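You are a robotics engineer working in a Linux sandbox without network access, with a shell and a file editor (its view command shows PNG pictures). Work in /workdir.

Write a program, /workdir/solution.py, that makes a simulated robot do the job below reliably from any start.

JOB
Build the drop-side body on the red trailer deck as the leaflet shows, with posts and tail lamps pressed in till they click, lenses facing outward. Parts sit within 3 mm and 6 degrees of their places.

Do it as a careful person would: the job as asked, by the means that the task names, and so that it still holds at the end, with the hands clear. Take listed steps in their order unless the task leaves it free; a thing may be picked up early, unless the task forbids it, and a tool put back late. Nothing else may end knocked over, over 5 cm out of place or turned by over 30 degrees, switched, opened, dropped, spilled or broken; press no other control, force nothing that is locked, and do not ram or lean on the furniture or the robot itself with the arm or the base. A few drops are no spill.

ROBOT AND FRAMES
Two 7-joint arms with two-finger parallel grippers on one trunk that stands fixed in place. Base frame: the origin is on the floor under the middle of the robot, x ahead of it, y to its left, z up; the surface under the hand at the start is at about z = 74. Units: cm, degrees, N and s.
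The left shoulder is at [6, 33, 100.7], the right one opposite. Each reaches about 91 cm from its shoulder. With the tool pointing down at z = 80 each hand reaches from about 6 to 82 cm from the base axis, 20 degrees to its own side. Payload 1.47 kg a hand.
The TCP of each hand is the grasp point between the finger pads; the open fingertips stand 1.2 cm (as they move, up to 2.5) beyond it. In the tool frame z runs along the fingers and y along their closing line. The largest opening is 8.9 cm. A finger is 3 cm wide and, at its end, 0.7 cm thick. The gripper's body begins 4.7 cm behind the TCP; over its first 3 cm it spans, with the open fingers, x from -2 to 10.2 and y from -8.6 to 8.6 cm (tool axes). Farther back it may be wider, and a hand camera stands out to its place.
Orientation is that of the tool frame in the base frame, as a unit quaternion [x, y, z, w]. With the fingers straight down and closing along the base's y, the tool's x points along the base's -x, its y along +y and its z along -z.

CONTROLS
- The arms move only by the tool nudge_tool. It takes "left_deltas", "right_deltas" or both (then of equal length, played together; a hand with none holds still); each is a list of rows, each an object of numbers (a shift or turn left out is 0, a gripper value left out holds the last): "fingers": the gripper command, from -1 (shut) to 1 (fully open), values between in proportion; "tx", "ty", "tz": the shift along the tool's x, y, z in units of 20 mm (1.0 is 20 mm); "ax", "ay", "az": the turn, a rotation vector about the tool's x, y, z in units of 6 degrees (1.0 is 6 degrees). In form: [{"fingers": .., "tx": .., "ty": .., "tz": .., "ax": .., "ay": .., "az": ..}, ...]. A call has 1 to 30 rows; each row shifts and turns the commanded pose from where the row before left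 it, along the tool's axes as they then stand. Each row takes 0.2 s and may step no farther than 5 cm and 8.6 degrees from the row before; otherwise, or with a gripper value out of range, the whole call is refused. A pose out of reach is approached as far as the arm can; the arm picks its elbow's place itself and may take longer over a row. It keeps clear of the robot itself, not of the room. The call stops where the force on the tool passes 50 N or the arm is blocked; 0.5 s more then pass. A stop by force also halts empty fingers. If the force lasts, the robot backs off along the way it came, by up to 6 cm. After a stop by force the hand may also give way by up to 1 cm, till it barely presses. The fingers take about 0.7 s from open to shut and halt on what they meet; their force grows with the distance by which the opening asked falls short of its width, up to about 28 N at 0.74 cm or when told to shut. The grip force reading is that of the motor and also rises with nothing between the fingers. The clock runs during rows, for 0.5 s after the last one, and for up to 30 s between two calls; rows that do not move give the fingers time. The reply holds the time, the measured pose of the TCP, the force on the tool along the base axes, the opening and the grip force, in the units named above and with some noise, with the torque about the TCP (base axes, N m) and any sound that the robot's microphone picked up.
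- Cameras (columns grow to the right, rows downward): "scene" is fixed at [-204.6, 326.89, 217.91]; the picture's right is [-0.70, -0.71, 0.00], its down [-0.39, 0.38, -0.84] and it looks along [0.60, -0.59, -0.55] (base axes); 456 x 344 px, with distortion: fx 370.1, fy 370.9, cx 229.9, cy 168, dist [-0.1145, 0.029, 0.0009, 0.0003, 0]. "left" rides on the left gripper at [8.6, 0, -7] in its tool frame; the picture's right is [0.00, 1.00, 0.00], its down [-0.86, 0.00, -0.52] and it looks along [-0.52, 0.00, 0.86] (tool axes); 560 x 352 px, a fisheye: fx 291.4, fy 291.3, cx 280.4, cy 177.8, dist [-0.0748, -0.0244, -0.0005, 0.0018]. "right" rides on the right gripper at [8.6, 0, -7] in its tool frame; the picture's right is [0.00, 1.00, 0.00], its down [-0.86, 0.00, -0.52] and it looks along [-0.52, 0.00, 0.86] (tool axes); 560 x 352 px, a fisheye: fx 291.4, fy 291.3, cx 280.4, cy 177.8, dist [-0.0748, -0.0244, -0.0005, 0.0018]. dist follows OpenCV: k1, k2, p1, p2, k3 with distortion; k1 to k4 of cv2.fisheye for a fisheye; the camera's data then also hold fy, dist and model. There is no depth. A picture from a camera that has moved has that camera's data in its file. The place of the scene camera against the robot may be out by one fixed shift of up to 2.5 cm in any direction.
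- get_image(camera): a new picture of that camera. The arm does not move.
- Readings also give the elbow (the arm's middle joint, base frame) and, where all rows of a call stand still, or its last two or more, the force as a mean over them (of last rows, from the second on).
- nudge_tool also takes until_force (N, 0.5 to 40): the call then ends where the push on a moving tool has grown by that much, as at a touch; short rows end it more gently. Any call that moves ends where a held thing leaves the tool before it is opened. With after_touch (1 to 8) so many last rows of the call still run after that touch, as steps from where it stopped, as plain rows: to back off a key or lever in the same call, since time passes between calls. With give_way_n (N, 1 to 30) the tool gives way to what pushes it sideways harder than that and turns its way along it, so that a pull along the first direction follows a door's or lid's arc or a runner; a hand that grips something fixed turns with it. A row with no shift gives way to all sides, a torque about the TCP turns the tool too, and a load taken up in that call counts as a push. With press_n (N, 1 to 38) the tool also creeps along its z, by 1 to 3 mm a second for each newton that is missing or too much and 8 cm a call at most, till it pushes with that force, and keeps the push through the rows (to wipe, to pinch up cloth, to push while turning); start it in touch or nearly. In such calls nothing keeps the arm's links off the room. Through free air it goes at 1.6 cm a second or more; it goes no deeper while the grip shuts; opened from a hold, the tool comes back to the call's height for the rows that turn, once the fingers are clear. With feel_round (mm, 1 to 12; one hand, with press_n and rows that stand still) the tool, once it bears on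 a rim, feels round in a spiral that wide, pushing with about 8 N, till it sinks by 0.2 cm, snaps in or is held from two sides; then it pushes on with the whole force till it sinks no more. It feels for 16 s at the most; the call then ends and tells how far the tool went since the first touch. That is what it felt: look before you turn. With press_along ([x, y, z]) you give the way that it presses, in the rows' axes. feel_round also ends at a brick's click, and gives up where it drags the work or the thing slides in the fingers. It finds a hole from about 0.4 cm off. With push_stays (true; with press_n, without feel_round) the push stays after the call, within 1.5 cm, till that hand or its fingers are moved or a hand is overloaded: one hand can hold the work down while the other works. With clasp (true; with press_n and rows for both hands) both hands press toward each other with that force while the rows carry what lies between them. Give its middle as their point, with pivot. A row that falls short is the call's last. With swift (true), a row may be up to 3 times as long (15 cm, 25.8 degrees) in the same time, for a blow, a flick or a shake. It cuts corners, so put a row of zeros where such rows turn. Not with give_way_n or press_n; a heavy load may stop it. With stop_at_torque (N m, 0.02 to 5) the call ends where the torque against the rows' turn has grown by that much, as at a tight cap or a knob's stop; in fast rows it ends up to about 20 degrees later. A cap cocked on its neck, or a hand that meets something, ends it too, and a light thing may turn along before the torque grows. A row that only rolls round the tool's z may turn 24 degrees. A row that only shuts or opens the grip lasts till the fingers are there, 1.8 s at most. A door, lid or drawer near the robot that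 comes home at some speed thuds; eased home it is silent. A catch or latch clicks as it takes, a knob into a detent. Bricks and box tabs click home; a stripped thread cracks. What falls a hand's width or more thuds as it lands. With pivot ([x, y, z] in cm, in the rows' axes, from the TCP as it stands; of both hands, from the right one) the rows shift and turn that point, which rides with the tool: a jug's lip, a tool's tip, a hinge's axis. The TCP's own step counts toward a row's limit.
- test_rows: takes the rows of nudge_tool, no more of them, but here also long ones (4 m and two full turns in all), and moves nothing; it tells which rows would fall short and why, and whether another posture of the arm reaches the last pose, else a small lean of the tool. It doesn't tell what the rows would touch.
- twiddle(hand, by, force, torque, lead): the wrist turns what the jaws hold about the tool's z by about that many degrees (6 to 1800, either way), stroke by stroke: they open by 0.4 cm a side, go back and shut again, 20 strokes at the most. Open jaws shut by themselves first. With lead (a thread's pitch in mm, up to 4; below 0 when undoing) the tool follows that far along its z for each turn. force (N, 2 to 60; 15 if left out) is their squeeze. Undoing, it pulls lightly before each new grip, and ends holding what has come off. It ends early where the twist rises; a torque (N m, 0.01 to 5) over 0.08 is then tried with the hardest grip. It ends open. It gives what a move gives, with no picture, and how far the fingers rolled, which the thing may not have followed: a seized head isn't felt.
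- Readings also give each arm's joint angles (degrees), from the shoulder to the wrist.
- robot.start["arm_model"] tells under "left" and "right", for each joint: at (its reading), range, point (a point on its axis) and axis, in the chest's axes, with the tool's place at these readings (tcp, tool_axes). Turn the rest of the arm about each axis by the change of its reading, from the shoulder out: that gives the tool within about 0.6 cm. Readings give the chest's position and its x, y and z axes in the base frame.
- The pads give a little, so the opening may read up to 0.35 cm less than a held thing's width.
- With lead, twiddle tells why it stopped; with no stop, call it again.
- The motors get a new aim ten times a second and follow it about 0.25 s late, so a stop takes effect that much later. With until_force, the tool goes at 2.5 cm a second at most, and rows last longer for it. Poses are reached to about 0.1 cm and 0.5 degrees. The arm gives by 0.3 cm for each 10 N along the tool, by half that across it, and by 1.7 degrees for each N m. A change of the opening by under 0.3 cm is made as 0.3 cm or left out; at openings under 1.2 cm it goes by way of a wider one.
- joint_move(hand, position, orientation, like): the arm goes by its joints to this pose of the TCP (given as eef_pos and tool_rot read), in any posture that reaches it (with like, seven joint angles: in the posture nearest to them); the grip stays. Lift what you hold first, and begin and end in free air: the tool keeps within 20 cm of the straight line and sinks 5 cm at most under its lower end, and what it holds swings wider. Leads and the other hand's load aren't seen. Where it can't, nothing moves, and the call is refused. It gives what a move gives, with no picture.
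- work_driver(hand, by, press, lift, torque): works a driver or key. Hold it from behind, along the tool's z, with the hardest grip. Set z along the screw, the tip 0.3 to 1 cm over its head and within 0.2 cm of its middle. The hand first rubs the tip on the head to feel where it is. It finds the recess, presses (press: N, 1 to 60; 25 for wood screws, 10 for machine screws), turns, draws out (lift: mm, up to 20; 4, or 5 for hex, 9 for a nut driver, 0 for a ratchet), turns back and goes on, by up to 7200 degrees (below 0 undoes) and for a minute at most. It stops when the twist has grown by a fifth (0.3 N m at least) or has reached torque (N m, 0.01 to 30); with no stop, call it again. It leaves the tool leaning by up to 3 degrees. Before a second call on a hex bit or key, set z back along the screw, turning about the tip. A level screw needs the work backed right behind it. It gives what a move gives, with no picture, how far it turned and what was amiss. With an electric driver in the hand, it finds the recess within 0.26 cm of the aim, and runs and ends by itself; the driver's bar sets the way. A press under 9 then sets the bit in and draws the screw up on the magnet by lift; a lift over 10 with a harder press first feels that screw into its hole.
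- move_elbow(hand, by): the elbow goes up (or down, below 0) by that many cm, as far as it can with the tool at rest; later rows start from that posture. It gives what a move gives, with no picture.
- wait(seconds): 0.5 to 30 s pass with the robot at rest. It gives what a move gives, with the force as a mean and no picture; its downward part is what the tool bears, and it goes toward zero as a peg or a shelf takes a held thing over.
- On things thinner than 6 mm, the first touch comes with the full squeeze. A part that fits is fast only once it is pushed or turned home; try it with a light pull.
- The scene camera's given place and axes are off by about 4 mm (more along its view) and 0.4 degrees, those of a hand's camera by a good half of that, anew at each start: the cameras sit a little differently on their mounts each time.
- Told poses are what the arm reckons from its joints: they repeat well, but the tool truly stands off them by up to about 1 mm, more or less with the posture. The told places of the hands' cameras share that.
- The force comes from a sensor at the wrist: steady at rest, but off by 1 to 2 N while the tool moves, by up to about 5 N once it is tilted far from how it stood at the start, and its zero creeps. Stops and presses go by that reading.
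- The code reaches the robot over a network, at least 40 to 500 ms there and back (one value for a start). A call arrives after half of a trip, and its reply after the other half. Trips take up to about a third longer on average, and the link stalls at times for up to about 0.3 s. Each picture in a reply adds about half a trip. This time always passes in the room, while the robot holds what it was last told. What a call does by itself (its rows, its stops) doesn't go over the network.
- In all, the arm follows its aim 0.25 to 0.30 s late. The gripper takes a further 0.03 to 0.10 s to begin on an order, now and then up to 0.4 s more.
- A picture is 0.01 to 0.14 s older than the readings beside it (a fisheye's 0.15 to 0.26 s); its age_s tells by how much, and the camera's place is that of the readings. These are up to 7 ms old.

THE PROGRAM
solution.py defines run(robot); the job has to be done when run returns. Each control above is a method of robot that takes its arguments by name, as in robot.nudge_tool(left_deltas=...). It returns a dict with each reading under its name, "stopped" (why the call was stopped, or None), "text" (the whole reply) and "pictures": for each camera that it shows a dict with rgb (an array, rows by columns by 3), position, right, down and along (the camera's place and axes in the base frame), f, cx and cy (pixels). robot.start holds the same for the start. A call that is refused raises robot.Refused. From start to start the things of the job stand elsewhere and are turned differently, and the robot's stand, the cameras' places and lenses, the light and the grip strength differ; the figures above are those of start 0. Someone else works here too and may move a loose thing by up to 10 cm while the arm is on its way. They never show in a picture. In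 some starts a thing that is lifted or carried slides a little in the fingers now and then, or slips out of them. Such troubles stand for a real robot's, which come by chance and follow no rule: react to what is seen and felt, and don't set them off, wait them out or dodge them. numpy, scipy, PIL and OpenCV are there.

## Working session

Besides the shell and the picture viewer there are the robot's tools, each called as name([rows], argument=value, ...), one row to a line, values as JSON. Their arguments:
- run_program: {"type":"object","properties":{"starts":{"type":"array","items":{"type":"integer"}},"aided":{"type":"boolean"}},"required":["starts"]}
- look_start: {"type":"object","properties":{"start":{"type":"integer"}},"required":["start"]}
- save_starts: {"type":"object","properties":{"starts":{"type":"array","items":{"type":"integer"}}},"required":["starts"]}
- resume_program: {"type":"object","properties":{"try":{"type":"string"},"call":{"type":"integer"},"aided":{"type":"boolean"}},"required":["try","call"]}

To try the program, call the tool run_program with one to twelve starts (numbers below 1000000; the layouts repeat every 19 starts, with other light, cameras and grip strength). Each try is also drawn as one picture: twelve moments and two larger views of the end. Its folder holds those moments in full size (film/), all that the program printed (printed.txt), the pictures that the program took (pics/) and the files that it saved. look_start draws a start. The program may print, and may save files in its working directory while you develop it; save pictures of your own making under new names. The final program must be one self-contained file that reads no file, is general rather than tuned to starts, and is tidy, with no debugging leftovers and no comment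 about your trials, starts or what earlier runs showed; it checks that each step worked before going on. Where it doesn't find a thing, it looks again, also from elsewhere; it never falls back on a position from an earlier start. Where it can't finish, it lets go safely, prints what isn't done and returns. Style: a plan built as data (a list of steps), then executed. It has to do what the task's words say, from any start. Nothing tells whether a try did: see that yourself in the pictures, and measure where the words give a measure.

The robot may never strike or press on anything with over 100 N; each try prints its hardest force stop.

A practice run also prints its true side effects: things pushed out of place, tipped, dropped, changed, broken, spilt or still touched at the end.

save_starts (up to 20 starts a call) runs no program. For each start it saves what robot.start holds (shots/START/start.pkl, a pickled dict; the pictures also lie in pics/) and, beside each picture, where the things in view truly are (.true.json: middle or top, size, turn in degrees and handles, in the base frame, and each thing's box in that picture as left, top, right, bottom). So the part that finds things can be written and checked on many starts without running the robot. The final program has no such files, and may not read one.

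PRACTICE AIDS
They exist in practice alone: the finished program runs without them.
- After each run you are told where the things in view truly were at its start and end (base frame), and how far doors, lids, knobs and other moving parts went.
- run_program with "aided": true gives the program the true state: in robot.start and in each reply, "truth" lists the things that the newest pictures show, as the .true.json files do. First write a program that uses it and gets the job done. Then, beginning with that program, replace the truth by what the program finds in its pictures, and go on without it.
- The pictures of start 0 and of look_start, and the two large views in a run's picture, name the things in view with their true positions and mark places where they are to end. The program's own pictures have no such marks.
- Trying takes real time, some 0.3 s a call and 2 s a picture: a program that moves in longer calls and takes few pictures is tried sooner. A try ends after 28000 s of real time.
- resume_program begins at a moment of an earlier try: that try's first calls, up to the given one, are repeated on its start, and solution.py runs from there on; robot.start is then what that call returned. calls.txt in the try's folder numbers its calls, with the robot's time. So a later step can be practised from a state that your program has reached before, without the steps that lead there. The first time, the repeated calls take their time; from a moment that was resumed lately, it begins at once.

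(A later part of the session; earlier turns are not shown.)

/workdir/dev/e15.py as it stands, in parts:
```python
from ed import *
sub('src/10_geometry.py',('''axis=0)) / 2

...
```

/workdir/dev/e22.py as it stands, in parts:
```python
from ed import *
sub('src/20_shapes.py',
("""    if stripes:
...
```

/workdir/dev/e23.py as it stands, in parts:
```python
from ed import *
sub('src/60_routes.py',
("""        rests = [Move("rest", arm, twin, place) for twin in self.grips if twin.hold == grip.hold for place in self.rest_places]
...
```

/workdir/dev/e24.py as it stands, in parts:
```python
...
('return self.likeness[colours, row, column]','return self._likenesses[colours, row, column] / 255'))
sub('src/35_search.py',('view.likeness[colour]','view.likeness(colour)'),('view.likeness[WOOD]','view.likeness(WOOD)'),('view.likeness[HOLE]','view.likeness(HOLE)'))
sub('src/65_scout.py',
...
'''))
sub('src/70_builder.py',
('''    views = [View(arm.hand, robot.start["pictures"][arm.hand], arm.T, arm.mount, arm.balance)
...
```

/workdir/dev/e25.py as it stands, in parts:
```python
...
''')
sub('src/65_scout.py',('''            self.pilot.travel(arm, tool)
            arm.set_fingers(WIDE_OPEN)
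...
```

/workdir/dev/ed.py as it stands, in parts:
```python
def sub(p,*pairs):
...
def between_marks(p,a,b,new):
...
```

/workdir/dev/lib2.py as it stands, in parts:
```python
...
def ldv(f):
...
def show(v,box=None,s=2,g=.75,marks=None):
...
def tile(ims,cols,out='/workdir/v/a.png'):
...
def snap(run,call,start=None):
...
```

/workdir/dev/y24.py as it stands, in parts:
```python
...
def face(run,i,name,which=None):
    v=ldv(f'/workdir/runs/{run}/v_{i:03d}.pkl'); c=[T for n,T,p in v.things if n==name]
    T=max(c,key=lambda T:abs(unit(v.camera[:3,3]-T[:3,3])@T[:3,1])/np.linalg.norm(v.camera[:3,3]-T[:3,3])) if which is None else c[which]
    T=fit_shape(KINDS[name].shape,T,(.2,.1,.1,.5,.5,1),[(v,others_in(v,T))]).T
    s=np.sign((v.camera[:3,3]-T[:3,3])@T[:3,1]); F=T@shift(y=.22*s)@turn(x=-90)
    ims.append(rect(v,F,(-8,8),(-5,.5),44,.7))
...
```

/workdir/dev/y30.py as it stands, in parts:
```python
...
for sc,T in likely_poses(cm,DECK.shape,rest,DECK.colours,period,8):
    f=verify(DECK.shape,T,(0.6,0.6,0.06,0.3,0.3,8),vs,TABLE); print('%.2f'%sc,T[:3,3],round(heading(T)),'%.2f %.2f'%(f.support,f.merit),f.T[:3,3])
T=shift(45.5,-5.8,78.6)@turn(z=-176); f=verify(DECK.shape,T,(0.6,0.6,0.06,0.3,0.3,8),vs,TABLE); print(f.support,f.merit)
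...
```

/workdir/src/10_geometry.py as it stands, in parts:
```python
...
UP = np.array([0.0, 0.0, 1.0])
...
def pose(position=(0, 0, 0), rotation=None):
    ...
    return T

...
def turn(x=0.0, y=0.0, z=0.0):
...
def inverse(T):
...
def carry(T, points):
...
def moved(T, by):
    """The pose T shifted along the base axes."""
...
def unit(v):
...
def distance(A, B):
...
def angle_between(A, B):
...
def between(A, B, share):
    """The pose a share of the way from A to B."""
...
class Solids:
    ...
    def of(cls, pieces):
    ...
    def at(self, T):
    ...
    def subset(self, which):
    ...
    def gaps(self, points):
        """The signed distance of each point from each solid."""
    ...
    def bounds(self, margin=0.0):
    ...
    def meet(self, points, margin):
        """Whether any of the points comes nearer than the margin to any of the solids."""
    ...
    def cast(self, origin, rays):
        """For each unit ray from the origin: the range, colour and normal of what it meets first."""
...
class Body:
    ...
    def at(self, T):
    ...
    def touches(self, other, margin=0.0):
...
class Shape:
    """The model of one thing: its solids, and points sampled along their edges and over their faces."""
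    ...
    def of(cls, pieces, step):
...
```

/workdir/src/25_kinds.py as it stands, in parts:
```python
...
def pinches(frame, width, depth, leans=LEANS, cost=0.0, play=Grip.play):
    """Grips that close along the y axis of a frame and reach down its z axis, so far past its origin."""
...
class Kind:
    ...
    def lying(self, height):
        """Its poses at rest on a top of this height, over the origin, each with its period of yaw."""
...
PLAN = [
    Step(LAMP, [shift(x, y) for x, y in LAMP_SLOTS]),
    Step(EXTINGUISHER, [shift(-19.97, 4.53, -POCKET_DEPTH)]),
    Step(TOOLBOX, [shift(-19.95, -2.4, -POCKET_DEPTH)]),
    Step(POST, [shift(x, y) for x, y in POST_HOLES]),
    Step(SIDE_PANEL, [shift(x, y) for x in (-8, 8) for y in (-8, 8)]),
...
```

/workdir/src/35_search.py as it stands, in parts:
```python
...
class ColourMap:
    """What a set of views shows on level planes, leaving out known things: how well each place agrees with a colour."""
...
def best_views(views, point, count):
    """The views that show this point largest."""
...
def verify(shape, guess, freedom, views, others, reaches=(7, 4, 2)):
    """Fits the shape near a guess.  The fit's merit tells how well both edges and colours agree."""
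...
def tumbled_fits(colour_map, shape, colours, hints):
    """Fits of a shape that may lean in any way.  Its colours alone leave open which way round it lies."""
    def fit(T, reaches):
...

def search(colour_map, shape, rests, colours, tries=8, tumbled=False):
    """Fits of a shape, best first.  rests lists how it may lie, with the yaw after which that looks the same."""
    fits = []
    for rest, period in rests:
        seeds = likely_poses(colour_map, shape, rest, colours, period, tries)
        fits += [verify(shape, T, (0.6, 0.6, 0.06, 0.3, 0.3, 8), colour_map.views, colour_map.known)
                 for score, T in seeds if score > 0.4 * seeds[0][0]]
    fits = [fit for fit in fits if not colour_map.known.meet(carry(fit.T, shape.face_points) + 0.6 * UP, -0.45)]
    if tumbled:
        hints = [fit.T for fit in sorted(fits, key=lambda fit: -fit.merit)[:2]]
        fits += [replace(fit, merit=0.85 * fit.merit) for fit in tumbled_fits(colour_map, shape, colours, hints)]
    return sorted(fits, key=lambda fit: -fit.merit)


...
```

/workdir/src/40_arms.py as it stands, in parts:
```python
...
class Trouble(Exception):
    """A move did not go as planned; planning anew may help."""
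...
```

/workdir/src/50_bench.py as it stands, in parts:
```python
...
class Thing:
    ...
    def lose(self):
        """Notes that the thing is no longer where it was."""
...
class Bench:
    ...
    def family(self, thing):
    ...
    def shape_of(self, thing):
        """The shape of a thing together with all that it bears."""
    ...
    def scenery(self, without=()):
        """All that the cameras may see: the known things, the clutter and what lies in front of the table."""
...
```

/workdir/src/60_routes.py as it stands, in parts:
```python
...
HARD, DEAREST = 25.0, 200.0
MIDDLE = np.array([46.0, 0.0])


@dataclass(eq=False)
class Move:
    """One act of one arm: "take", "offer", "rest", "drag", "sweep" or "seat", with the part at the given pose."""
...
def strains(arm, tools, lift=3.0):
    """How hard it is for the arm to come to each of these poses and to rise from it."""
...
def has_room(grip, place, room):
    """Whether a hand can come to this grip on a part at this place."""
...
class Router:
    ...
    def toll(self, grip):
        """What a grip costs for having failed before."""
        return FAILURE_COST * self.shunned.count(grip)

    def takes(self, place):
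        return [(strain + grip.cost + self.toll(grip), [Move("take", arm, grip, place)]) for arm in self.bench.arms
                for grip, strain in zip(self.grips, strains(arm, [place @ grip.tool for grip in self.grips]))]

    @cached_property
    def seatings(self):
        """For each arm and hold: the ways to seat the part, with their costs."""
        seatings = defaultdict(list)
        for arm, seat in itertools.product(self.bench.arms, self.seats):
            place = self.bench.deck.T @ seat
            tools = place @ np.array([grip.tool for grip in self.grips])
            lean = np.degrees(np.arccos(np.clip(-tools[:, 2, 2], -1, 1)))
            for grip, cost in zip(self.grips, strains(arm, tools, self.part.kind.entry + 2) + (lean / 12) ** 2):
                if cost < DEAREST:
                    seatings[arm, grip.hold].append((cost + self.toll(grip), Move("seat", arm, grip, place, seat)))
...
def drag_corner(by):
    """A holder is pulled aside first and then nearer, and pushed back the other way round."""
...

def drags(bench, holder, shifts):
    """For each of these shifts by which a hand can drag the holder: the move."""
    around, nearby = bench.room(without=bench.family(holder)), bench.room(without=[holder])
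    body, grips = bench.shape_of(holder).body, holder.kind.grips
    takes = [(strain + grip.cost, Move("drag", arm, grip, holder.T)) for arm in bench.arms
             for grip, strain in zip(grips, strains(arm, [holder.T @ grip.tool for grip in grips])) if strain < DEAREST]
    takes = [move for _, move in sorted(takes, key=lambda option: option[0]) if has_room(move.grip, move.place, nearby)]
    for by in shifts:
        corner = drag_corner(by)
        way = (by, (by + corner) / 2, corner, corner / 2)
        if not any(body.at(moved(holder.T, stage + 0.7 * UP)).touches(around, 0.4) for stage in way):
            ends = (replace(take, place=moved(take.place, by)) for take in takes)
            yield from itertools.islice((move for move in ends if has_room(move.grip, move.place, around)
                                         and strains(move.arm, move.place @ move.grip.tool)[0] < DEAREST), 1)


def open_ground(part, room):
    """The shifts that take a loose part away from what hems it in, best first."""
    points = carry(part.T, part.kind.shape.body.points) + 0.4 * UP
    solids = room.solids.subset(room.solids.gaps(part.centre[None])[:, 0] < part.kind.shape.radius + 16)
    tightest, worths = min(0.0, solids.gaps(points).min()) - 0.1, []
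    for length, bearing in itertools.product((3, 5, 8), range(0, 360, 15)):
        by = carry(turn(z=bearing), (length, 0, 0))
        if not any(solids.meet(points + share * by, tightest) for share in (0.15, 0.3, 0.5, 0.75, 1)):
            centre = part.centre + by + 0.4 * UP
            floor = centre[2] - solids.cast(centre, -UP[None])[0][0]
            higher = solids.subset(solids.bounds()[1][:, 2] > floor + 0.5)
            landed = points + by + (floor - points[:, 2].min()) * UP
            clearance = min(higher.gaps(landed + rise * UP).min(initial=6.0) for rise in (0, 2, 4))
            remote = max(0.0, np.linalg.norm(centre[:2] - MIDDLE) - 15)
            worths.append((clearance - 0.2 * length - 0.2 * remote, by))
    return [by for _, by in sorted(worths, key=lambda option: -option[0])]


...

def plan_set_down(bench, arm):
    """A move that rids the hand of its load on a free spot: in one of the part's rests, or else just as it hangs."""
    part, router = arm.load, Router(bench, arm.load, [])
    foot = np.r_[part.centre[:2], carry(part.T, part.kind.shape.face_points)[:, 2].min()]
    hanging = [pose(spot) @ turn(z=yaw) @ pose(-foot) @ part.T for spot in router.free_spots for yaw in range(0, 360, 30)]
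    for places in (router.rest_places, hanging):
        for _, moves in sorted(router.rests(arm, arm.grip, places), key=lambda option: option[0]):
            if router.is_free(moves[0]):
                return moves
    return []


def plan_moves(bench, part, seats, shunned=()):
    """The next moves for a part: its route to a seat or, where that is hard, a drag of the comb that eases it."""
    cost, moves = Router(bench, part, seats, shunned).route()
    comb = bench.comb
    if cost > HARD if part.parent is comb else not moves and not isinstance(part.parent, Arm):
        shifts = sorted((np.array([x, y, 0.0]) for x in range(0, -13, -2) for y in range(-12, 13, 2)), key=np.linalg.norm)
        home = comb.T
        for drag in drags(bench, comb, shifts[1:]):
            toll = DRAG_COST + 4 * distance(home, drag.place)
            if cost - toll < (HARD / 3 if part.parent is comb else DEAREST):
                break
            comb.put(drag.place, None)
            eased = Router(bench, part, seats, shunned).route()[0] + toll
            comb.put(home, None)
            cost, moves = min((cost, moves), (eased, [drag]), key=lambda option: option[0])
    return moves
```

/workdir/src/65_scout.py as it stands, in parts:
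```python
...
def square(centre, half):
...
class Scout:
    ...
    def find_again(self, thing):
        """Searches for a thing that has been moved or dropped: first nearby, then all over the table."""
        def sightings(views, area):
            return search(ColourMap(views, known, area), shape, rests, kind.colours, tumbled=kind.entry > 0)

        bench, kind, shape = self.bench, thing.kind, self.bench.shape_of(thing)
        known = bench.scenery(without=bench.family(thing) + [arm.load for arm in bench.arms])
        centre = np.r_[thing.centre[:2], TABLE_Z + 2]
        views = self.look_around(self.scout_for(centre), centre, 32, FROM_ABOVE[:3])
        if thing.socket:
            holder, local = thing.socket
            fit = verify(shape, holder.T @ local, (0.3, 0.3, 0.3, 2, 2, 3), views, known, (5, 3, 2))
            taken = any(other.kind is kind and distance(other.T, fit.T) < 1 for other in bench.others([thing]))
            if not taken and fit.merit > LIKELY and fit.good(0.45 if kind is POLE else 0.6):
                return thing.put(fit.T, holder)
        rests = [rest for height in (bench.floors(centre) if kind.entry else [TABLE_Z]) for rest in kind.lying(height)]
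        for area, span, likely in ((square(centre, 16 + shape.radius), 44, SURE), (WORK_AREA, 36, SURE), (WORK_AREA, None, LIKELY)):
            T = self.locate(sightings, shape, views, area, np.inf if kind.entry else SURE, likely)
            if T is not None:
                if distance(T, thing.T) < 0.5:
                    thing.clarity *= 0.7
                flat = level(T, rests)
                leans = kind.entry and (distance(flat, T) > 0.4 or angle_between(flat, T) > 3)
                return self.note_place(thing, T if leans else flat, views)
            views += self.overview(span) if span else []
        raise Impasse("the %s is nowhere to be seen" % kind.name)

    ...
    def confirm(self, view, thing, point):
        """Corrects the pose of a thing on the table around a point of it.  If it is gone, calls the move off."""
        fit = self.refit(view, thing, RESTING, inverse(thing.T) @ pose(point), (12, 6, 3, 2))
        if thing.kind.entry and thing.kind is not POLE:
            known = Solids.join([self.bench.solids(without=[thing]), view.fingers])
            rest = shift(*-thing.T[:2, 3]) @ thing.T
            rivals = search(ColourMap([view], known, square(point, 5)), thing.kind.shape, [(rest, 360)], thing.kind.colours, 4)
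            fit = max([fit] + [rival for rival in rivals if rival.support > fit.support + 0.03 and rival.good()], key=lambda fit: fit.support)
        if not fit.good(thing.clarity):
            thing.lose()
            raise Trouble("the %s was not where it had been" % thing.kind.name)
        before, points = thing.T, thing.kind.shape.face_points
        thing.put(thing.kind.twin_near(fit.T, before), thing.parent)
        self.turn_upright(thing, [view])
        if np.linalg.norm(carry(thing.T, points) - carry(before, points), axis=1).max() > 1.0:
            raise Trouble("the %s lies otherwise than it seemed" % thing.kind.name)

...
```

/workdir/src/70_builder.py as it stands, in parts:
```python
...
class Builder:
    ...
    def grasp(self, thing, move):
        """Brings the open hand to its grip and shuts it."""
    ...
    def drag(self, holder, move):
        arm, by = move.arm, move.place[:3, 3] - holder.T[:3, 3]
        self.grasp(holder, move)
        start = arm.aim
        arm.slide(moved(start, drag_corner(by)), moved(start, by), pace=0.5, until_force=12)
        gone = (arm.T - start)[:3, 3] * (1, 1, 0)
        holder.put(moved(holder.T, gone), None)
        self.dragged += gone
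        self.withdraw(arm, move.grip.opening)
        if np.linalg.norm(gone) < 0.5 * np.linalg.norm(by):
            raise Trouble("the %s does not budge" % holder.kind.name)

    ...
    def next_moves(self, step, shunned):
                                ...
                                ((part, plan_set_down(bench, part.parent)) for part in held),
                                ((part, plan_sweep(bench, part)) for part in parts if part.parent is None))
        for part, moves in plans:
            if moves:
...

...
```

```bash
cd /workdir && sed -n 600,660p runs/028_start60/log.txt | grep -v "swing\|slide \[" | cut -c1-190; cat dev/y18.py
```

```text
SEAT roof bow right lean 0 at [45.39 11.63 83.66] real 1052
  TROUBLE the roof bow slipped out of the fingers
   #387 t780 r DROP [56.03 -42.40 97.13] e [0.00 0.00 0.00] 0.0 F [ 1.  0. -0.] w0.00 stopped in row 5 (right): the held thing left the tool; cp is now the measured one 
== resume at 387
  FIND AGAIN roof bow
   #389 t784 r fing8.9 [52.52 -41.55 97.74] e [-0.02 0.03 0.01] 0.1 F [ 0.  0. -0.] w8.88  
   #390 look r 072
   #392 look r 073
   #394 look r 074
  search 0.73 0.71 0.69 [ 60.5 -41.8  75.5]
   #396 t804 r slide u7 [62.82 -41.93 88.54] e [0.01 0.04 -0.05] 0.2 F [1. 0. 0.] w8.88  
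   #397 look r 075
   #400 t812 r slide u7 [60.76 -40.60 88.79] e [0.00 0.02 0.05] 0.1 F [1. 0. 0.] w8.88  
   #401 look r 076
  search 0.65 0.65 0.65 [ 60.6 -41.7  75.4]
  FOUND [60.59 -41.70 75.58] up [0.00 1.00 0.00] NoneType truth None
== resume at 401
TAKE roof bow right lean 0 at [57.48 -44.21 75.58] real 1098
   #402 t824 r fing2.2 [60.75 -40.61 88.80] e [-0.01 0.01 0.06] 0.1 F [1. 0. 0.] w2.12  
   #405 t832 r slide u7 [62.88 -48.55 85.74] e [0.03 -0.01 0.01] 0.2 F [0. 0. 0.] w2.12  
   #406 look r 077
  fit roof bow [0.07 0.01 0.00 0.00 0.00 0.94] 0.53 185
   #407 t836 r slide u7 [65.08 -48.43 77.74] e [0.05 0.03 0.01] 0.2 F [1. 0. 0.] w2.12  
   #408 t837 r fing0.0 [65.08 -48.43 77.75] e [0.05 0.03 0.02] 0.2 F [1. 0. 0.] w0.00  
   #409 t839 r fing2.2 [65.08 -48.44 77.75] e [0.05 0.02 0.02] 0.2 F [ 1.  0. -0.] w2.21  
  TROUBLE the fingers missed the roof bow
== resume at 410
TAKE roof bow right lean 0 at [57.59 -44.26 75.58] real 1121
   #413 t854 r slide u7 [62.22 -42.08 85.69] e [-0.04 -0.02 -0.04] 0.2 F [ 1.  0. -0.] w2.21  
   #414 look r 078
  fit roof bow [0.04 -0.27 -0.00 -0.00 -0.00 -0.71] 0.62 150
   #415 t859 r slide u7 [64.29 -42.37 77.71] e [-0.01 0.01 -0.02] 0.2 F [1. 0. 0.] w2.21  
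   #416 t860 r fing0.0 [64.28 -42.36 77.72] e [-0.02 0.02 -0.01] 0.2 F [0. 0. 0.] w0.00  
   #417 t861 r fing2.2 [64.28 -42.36 77.72] e [-0.02 0.02 -0.01] 0.2 F [ 1.  0. -0.] w2.21  
  TROUBLE the fingers missed the roof bow
== resume at 418
TAKE roof bow right lean 0 at [57.60 -44.49 75.58] real 1141
   #419 t869 r slide u7 [59.05 -38.32 85.77] e [0.04 0.04 0.04] 0.2 F [1. 0. 0.] w2.21  
   #420 look r 079
  fit roof bow [0.02 -0.03 -0.00 -0.00 -0.00 -0.93] 0.67 132
   #421 t873 r slide u7 [61.09 -38.36 77.75] e [0.01 0.03 0.02] 0.3 F [0. 0. 0.] w2.21  
   #422 t875 r fing0.0 [61.08 -38.36 77.75] e [-0.00 0.03 0.02] 0.3 F [0. 0. 1.] w0.00  
   #423 t876 r fing2.2 [61.07 -38.36 77.74] e [-0.01 0.03 0.01] 0.3 F [1. 0. 0.] w2.21  
  TROUBLE the fingers missed the roof bow
== resume at 424
TAKE roof bow right lean 0 at [57.58 -44.47 75.58] real 1157
   #425 t884 r slide u7 [57.82 -37.13 85.79] e [0.02 -0.02 0.06] 0.1 F [ 1.  0. -0.] w2.21  
from lib2 import *
KINDS={k.name:k for k in (DECK,COMB,POST_BLOCK,BOW_RACK,POLE_REST,LEAFLET,TOOLBOX,LAMP,EXTINGUISHER,LAMP_BLOCK,POST,BOW,POLE,SIDE_PANEL,TAILGATE,HEADBOARD)}
# y18.py run zoom cols id:kind ...
run=glob.glob('/workdir/runs/'+sys.argv[1]+'*')[0]; ims=[]
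for a in sys.argv[4:]:
    i,*ks=a.split(':'); v=ldv(f'{run}/v_{int(i):03d}.pkl'); marks=[]
    for k in ks:
        T=min([(T,n) for n,T,p in v.things if k in n],key=lambda e:np.linalg.norm(carry(e[0],KINDS[e[1]].shape.centre)-v.tool[:3,3])+(50 if e[1]!=k and any(n==k for n,_,_ in v.things) else 0))
        o=Solids.join([TABLE,v.fingers]+[KINDS[n].shape.solids.at(t) for n,t,p in v.things if t is not T[0]]); marks+=edge_marks(v,KINDS[T[1]].shape,T[0],o)
    ims.append(show(v,(40,0,520,352),float(sys.argv[2]),marks=marks))
tile(ims,int(sys.argv[3]))
```

```bash
cd /workdir/dev && OMP_NUM_THREADS=1 python y18.py 028_start60 1.5 2 72 75 76 78:"roof bow"
```

```text
(no output)
```

View /workdir/v/a.png

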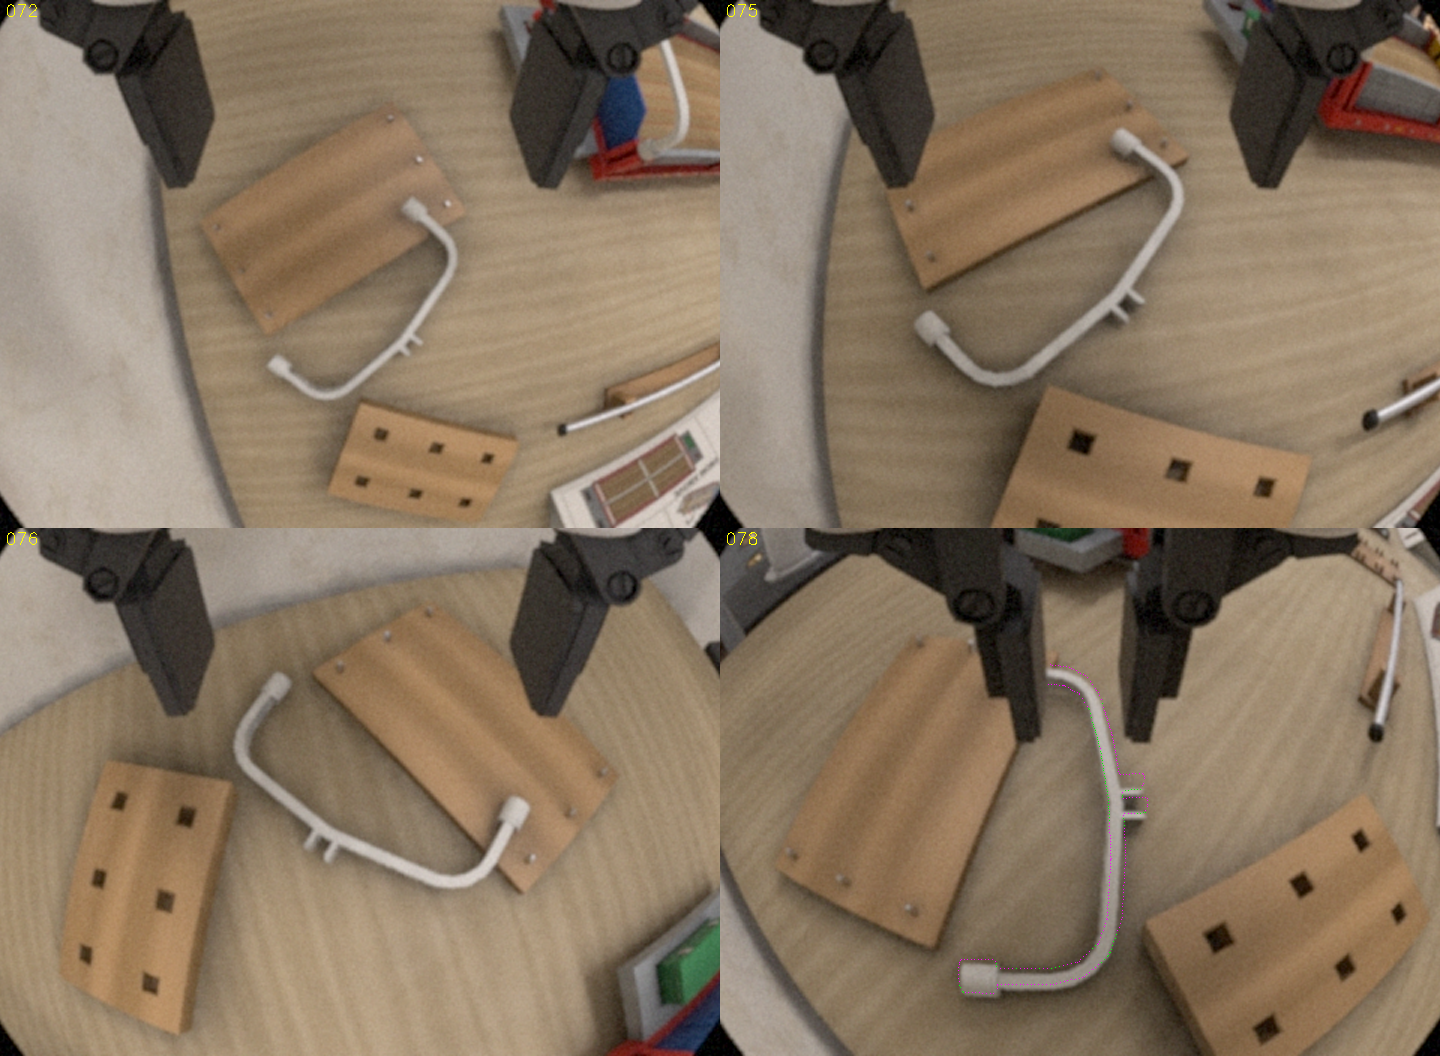

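```bash
cd /workdir/dev && cat > y48.py <<'EOF'
from lib2 import *
from scipy.optimize import linprog
def settle(shape,T,known):
    pts=carry(T,shape.face_points); c=np.average(pts,axis=0,weights=shape.face_areas)
    near=known.subset(known.gaps(c[None])[:,0]<shape.radius+3)
    # floor under each point
    floors=np.array([p[2]+1.0-near.cast(p+UP,-UP[None])[0][0] for p in pts])
    A=np.c_[np.ones(len(pts)),(pts-c)[:,:2]]
    r=linprog([1,0,0],-A,pts[:,2]-floors,bounds=[(-3,3),(-.3,.3),(-.3,.3)])
    dz,a,b=r.x
    return pose(c+dz*UP)@turn(x=np.degrees(b),y=-np.degrees(a))@pose(-c)@T
run='028_start60'
B=snap(run,387); b=B.bench; part=[t for t in b.things if t.lost][0]
vs=[ldv(f'/workdir/runs/{run}/v_{i:03d}.pkl') for i in range(72,77)]
known=b.scenery(without=[part]); shape=part.kind.shape; centre=np.array([60.6,-41.7,75.4])
rests=[r for h in b.floors(centre) for r in part.kind.lying(h)]
cm=ColourMap(best_views(vs,centre,4),known,square(centre,8+1.5*shape.radius))
fits=search(cm,shape,rests,part.kind.colours,tumbled=True)
for f in fits[:10]: print('%.2f %.2f'%(f.merit,f.support),carry(f.T,shape.centre),f.T[2,:3])
S=settle(shape,fits[0].T,known); print(carry(S,shape.centre),S[2,:3])
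for T in (S,fits[0].T):
  for fr in ((.3,.3,.03,.2,.2,3),(.3,.3,.3,3,3,3)):
    f=verify(shape,T,fr,cm.views,known,(4,3,2)); print('%.2f %.2f'%(f.merit,f.support),carry(f.T,shape.centre),f.T[2,:3])
EOF
OMP_NUM_THREADS=1 python y48.py
```

```text
0.65 0.78 [ 60.61 -41.74  75.15] [ 0.05  1.   -0.02]
0.65 0.78 [ 60.61 -41.74  75.15] [ 0.05  1.   -0.02]
0.65 0.78 [ 60.61 -41.74  75.15] [ 0.05  1.   -0.02]
0.64 0.67 [ 60.59 -41.7   75.41] [ 0.  1. -0.]
0.64 0.77 [ 60.6  -41.73  75.15] [-0.05 -1.   -0.02]
0.63 0.65 [ 60.56 -41.71  74.81] [-0.  1.  0.]
0.21 0.34 [ 60.88 -41.59  76.65] [-0.  1. -0.]
0.14 0.30 [ 58.63 -39.61  74.7 ] [-0.  1.  0.]
0.14 0.30 [ 61.95 -43.62  74.68] [0. 1. 0.]
0.13 0.31 [ 59.2  -49.48  74.64] [-0.  1. -0.]
[ 60.61 -41.73  74.98] [ 0.04  0.99 -0.11]
0.69 0.72 [ 60.59 -41.76  75.  ] [ 0.04  0.99 -0.11]
0.76 0.78 [ 60.6  -41.75  75.11] [ 0.05  1.   -0.04]
0.76 0.78 [ 60.61 -41.74  75.16] [ 0.05  1.   -0.02]
0.76 0.78 [ 60.61 -41.74  75.16] [ 0.05  1.   -0.02]
```

```bash
cd /workdir/dev && cat > e26.py <<'EOF'
from ed import *
sub('src/35_search.py',('''        fits += [replace(fit, merit=0.85 * fit.merit) for fit in tumbled_fits(colour_map, shape, colours, hints)]
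''','''        fits = [fit if lies_level(shape, fit.T, colour_map.known) else replace(fit, merit=0.8 * fit.merit) for fit in fits]
        fits += [replace(fit, merit=0.85 * fit.merit) for fit in tumbled_fits(colour_map, shape, colours, hints)]
'''),('''def search(colour_map''','''def lies_level(shape, T, known):
    """Whether one level top bears nearly all of the shape at this pose."""
    footprint = carry(T, shape.body.points)
    footprint[:, 2] = footprint[:, 2].min()
    below, above = (known.gaps(footprint + rise * UP).min(axis=0) for rise in (-0.3, 0.45))
    return ((below < 0) & (above > -0.3)).mean() > 0.9


def search(colour_map'''))
sub('src/20_shapes.py',) if 0 else None
sub('src/10_geometry.py',('''    @cached_property
    def body(self):
        cells''','''    def offset(self, A, B):
        """How far any point of the shape lies apart at two poses."""
        return np.linalg.norm(carry(A - B, self.face_points), axis=1).max()

    @cached_property
    def body(self):
        cells'''))
sub('src/65_scout.py',('''                leans = kind.entry and (distance(flat, T) > 0.4 or angle_between(flat, T) > 3)
''','''                leans = kind.entry and shape.offset(flat, T) > 0.3
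'''),('''        before, points = thing.T, thing.kind.shape.face_points
''','''        before = thing.T
'''),('''np.linalg.norm(carry(thing.T, points) - carry(before, points), axis=1).max() > 1.0''','''thing.kind.shape.offset(thing.T, before) > 1.0'''))
sub('src/60_routes.py',('''MIDDLE = np.array([46.0, 0.0])
''','''MIDDLE = np.array([46.0, 0.0])
EASY_REACH = 66.0  # from a shoulder, for a hand that points down
COMB_SHIFTS = sorted((np.array([x, y, 0.0]) for x in range(0, -13, -2) for y in range(-12, 13, 2)), key=np.linalg.norm)[1:]
'''),('''        shifts = sorted((np.array([x, y, 0.0]) for x in range(0, -13, -2) for y in range(-12, 13, 2)), key=np.linalg.norm)
''',''),('shifts[1:]','COMB_SHIFTS'),
('''def drags(bench, holder, shifts):
    """For each of these shifts by which a hand can drag the holder: the move."""
    around, nearby = bench.room(without=bench.family(holder)), bench.room(without=[holder])
''','''def drags(bench, holder, shifts, leaning=()):
    """For each of these shifts by which a hand can drag the holder, from under the leaning parts: the move."""
    around, nearby = bench.room(without=[*bench.family(holder), *leaning]), bench.room(without=[holder])
'''))
between_marks('src/60_routes.py','def open_ground','def plan_set_down','''def plan_clearing(bench, part):
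    """A drag of the comb away from a loose part that it hems in."""
    comb, points = bench.comb, carry(part.T, part.kind.shape.body.points)
    solids = bench.shape_of(comb).solids.at(comb.T)

    def gap(by):
        return min(solids.gaps(points - by).min(), 9.0)

    now = gap(0)
    shifts = [by for by in COMB_SHIFTS if now < 3 and gap(by) > now + 3 and gap(drag_corner(by) / 2) > now - 0.1]
    shifts.sort(key=lambda by: 0.2 * np.linalg.norm(by) - gap(by))
    return list(itertools.islice(drags(bench, comb, shifts, [part]), 1))


def open_ground(bench, part, room):
    """The shifts that take a loose part away from what hems it in and into easy reach, best first."""
    points = carry(part.T, part.kind.shape.body.points) + 0.4 * UP
    solids = room.solids.subset(room.solids.gaps(part.centre[None])[:, 0] < part.kind.shape.radius + 16)
    tightest, worths = min(0.0, solids.gaps(points).min()) - 0.1, []
    for length, bearing in itertools.product((3, 5, 8), range(0, 360, 15)):
        by = carry(turn(z=bearing), (length, 0, 0))
        if not any(solids.meet(points + share * by, tightest) for share in (0.15, 0.3, 0.5, 0.75, 1)):
            centre = part.centre + by + 0.4 * UP
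            floor = centre[2] - solids.cast(centre, -UP[None])[0][0]
            higher = solids.subset(solids.bounds()[1][:, 2] > floor + 0.5)
            landed = points + by + (floor - points[:, 2].min()) * UP
            clearance = min(higher.gaps(landed + rise * UP).min(initial=6.0) for rise in (0, 2, 4))
            remote = max(0.0, np.linalg.norm(centre[:2] - MIDDLE) - 15)
            stretch = max(0.0, min(np.linalg.norm((centre - arm.kinematics.shoulder)[:2]) for arm in bench.arms) - EASY_REACH)
            worths.append((clearance - 0.2 * length - 0.2 * remote - 0.7 * stretch, by))
    return [by for _, by in sorted(worths, key=lambda option: -option[0])]


def plan_sweep(bench, part):
    """A move that pulls a part for which there is no grip into the open, with the shut fingers pressed on it."""
    shape, room = part.kind.shape, bench.room(without=[part])
    tops = carry(part.T, shape.face_points)[shape.face_normals @ part.T[2, :3] > 0.4]
    tops = tops[np.argsort(-tops[:, 2])]
    tops = tops[np.unique(np.rint((tops - part.centre)[:, :2] / (0.3 + shape.radius / 5)), axis=0, return_index=True)[1]]
    tips = [(top, tip) for top in tops for yaw in range(0, 180, 30) for tip in
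            pinches(inverse(part.T) @ pose(top) @ turn(z=yaw), 0.0, -0.2, (0, -25, 25, -45, 45),
                    cost=3 * np.linalg.norm((top - part.centre)[:2]), play=0.0)]
    options = [(strain + tip.cost, top, Move("sweep", arm, tip, part.T)) for arm in bench.arms
               for (top, tip), strain in zip(tips, strains(arm, [part.T @ tip.tool for _, tip in tips])) if strain < DEAREST]
    options.sort(key=lambda option: option[0])
    options = list(itertools.islice((option for option in options if has_room(option[2].grip, part.T, room)), 60))
    for by in open_ground(bench, part, room)[:12]:
        def overshoot(top):
            """How far beyond the part's edge the fingers would come if they slid a little."""
            return max(0.0, shape.solids.at(part.T).gaps((top + unit(by) - 0.2 * UP)[None]).min())

        end = moved(part.T, by)
        for _, _, move in sorted(options, key=lambda option: option[0] + 30 * overshoot(option[1]))[:12]:
            if (all(has_room(move.grip, between(part.T, end, share), room) for share in (0.5, 1))
                    and strains(move.arm, end @ move.grip.tool)[0] < DEAREST):
                return [replace(move, place=end)]
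    return []


''')
sub('src/70_builder.py',('''((part, plan_sweep(bench, part)) for part in parts if part.parent is None))''','''((part, plan_clearing(bench, part) or plan_sweep(bench, part)) for part in parts if part.parent is None))'''),
('''        self.grasp(holder, move)
        start = arm.aim
''','''        self.grasp(holder, move)
        start, body = arm.aim, self.bench.shape_of(holder).body.at(holder.T)
        leaning = [thing for thing in self.bench.things if thing.kind.entry and thing.parent is None
                   and thing.kind.shape.body.at(thing.T).touches(body, 0.6)]
'''),('''        if np.linalg.norm(gone) < 0.5 * np.linalg.norm(by):
''','''        for part in leaning:
            part.lose()
        if leaning:
            raise Trouble("the %s had to be pulled from under a part" % holder.kind.name)
        if np.linalg.norm(gone) < 0.5 * np.linalg.norm(by):
'''))
EOF
python e26.py && cat > y49.py <<'EOF'
from lib2 import *
for run,calls,step in (('028_start53',(60,79,97),0),('028_start61',(381,403,425),6)):
  for c in calls:
    B=snap(run,c); b=B.bench
    part=[t for t in b.things if t.kind is PLAN[step].kind and t.seat is None and t.parent is None][0]
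    t=time.time(); d=plan_clearing(b,part); t1=time.time()-t
    print(run,c,part.centre,part.T[2,:3],'comb',b.comb.T[:3,3],'clear',[(m.place-b.comb.T)[:3,3] for m in d],'%.1f'%t1)
    t=time.time(); ms=plan_sweep(b,part)
    for m in ms:
        g=m.grip.tool; tips=carry(g,[(-1.5,0,2.5),(1.5,0,2.5)]); by=(m.place-part.T)[:3,3]
        print('    tip edges in part',tips.round(2).tolist(),'by',by,by@part.T[:3,:3],'tool z',g[:3,2],'%.1f'%(time.time()-t))
EOF
OMP_NUM_THREADS=1 python y49.py; OMP_NUM_THREADS=1 python y48.py | head -7
```

```text
028_start53 60 [67.81 45.04 74.6 ] [1. 0. 0.] comb [70.36 27.25 74.  ] clear [] 0.1
    tip edges in part [[0.9, 0.41, 0.21], [2.17, -0.21, 2.86]] by [ 2.5  -4.33  0.  ] [ 0.    3.42 -3.64] tool z [-0.91 -0.1   0.41] 0.8
028_start53 79 [68.39 45.09 74.6 ] [1. 0. 0.] comb [70.36 27.25 74.  ] clear [] 0.1
    tip edges in part [[0.39, -0.06, -0.6], [1.66, -0.8, 2.02]] by [ 2.5  -4.33  0.  ] [ 0.    3.58 -3.49] tool z [-0.91 -0.11  0.41] 0.8
028_start53 97 [68.9  45.09 74.6 ] [1. 0. 0.] comb [70.36 27.25 74.  ] clear [] 0.1
    tip edges in part [[0.9, -0.88, -0.03], [2.17, -1.53, 2.6]] by [ 2.5  -4.33  0.  ] [ 0.    3.46 -3.61] tool z [-0.91 -0.1   0.41] 0.8
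028_start61 381 [79.89 22.41 75.16] [-0.    0.93  0.36] comb [72.58 34.97 73.83] clear [array([-8.,  6.,  0.])] 0.1
    tip edges in part [[-0.37, 0.42, 4.6], [1.06, 2.43, 2.9]] by [-3.54  3.54  0.  ] [-1.45 -1.72  4.46] tool z [ 0.23 -0.72 -0.66] 0.5
028_start61 403 [85.99 24.45 74.49] [ 0.04  0.99 -0.11] comb [72.58 34.97 73.83] clear [array([-8.,  4.,  0.])] 0.1
    tip edges in part [[0.78, 0.47, 2.57], [0.4, 2.04, 5.1]] by [-4.33  2.5   0.  ] [ 3.16 -0.54 -3.84] tool z [-0.1  -0.85  0.51] 0.5
028_start61 425 [88.15 24.29 74.3 ] [0. 1. 0.] comb [72.58 34.97 73.83] clear [array([-6.,  4.,  0.])] 0.1
    tip edges in part [[1.78, 0.5, 1.06], [1.15, 1.77, 3.7]] by [-3.54 -3.54  0.  ] [-2.62  0.   -4.26] tool z [-0.1  -0.91  0.41] 0.5
0.65 0.78 [ 60.61 -41.74  75.15] [ 0.05  1.   -0.02]
0.65 0.78 [ 60.61 -41.74  75.15] [ 0.05  1.   -0.02]
0.65 0.78 [ 60.61 -41.74  75.15] [ 0.05  1.   -0.02]
0.64 0.77 [ 60.6  -41.73  75.15] [-0.05 -1.   -0.02]
0.52 0.67 [ 60.59 -41.7   75.41] [ 0.  1. -0.]
0.50 0.65 [ 60.56 -41.71  74.81] [-0.  1.  0.]
0.16 0.34 [ 60.88 -41.59  76.65] [-0.  1. -0.]
```

```bash
cd /workdir && grep -n "look\|FOUND\|SWEEP\|TROUBLE" runs/028_start53/log.txt | sed -n 12,50p | cut -c1-120 | tr '\n' ';'; cd dev; cat > y50.py <<'EOF'
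from lib2 import *
run=sys.argv[1]; B=snap(run,int(sys.argv[2])); b=B.bench
ims=[]
for i in sys.argv[3:]:
    v=ldv(f'/workdir/runs/{run}/v_{int(i):03d}.pkl')
    P=Shape.of(b.clutter[1:],0.3).edge_points
    ims.append(show(v,(40,0,520,352),1.5,marks=[(P,(255,0,255))]))
tile(ims,2)
EOF
```

```text
28:   #27 look l 012;38:   #29 look l 013;40:   #31 look l 014;48:   #35 look l 015;57:   #42 look l 016;62:   #45 look r 017;74:   #54 look r 018;85:SWEEP tail lamp left lean 25 at [70.24 40.41 74.50] real 222;93:  TROUBLE the tail lamp had to be pulled into the open;99:   #71 look l 019;101:   #73 look l 020;103:   #75 look l 021;106:   #77 look l 022;108:   #79 look l 023;110:  FOUND [68.39 45.09 74.60] up [1.00 0.00 0.00] NoneType truth None;112:SWEEP tail lamp left lean 25 at [70.81 40.47 74.50] real 284;119:  TROUBLE the tail lamp had to be pulled into the open;125:   #89 look l 024;127:   #91 look l 025;129:   #93 look l 026;132:   #95 look l 027;134:   #97 look l 028;136:  FOUND [68.90 45.09 74.60] up [1.00 0.00 0.00] NoneType truth None;138:SWEEP tail lamp left lean 25 at [71.32 40.46 74.50] real 340;144:  TROUBLE the tail lamp had to be pulled into the open;150:   #106 look l 029;152:   #108 look l 030;154:   #110 look l 031;157:   #112 look l 032;159:   #114 look l 033;161:  FOUND [69.30 45.04 74.60] up [1.00 0.00 0.00] NoneType truth None;167:   #118 look l 034;180:   #128 look l 035;214:  TROUBLE there is no clear way for the left hand;241:  TROUBLE there is no clear way for the left hand;268:  TROUBLE there is no clear way for the left hand;295:  TROUBLE there is no clear way for the left hand;322:  TROUBLE there is no clear way for the left hand;349:  TROUBLE there is no clear way for the left hand;
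```

```bash
cd /workdir/dev && OMP_NUM_THREADS=1 python y50.py 028_start53 60 19 20 22 23
```

```text
(no output)
```

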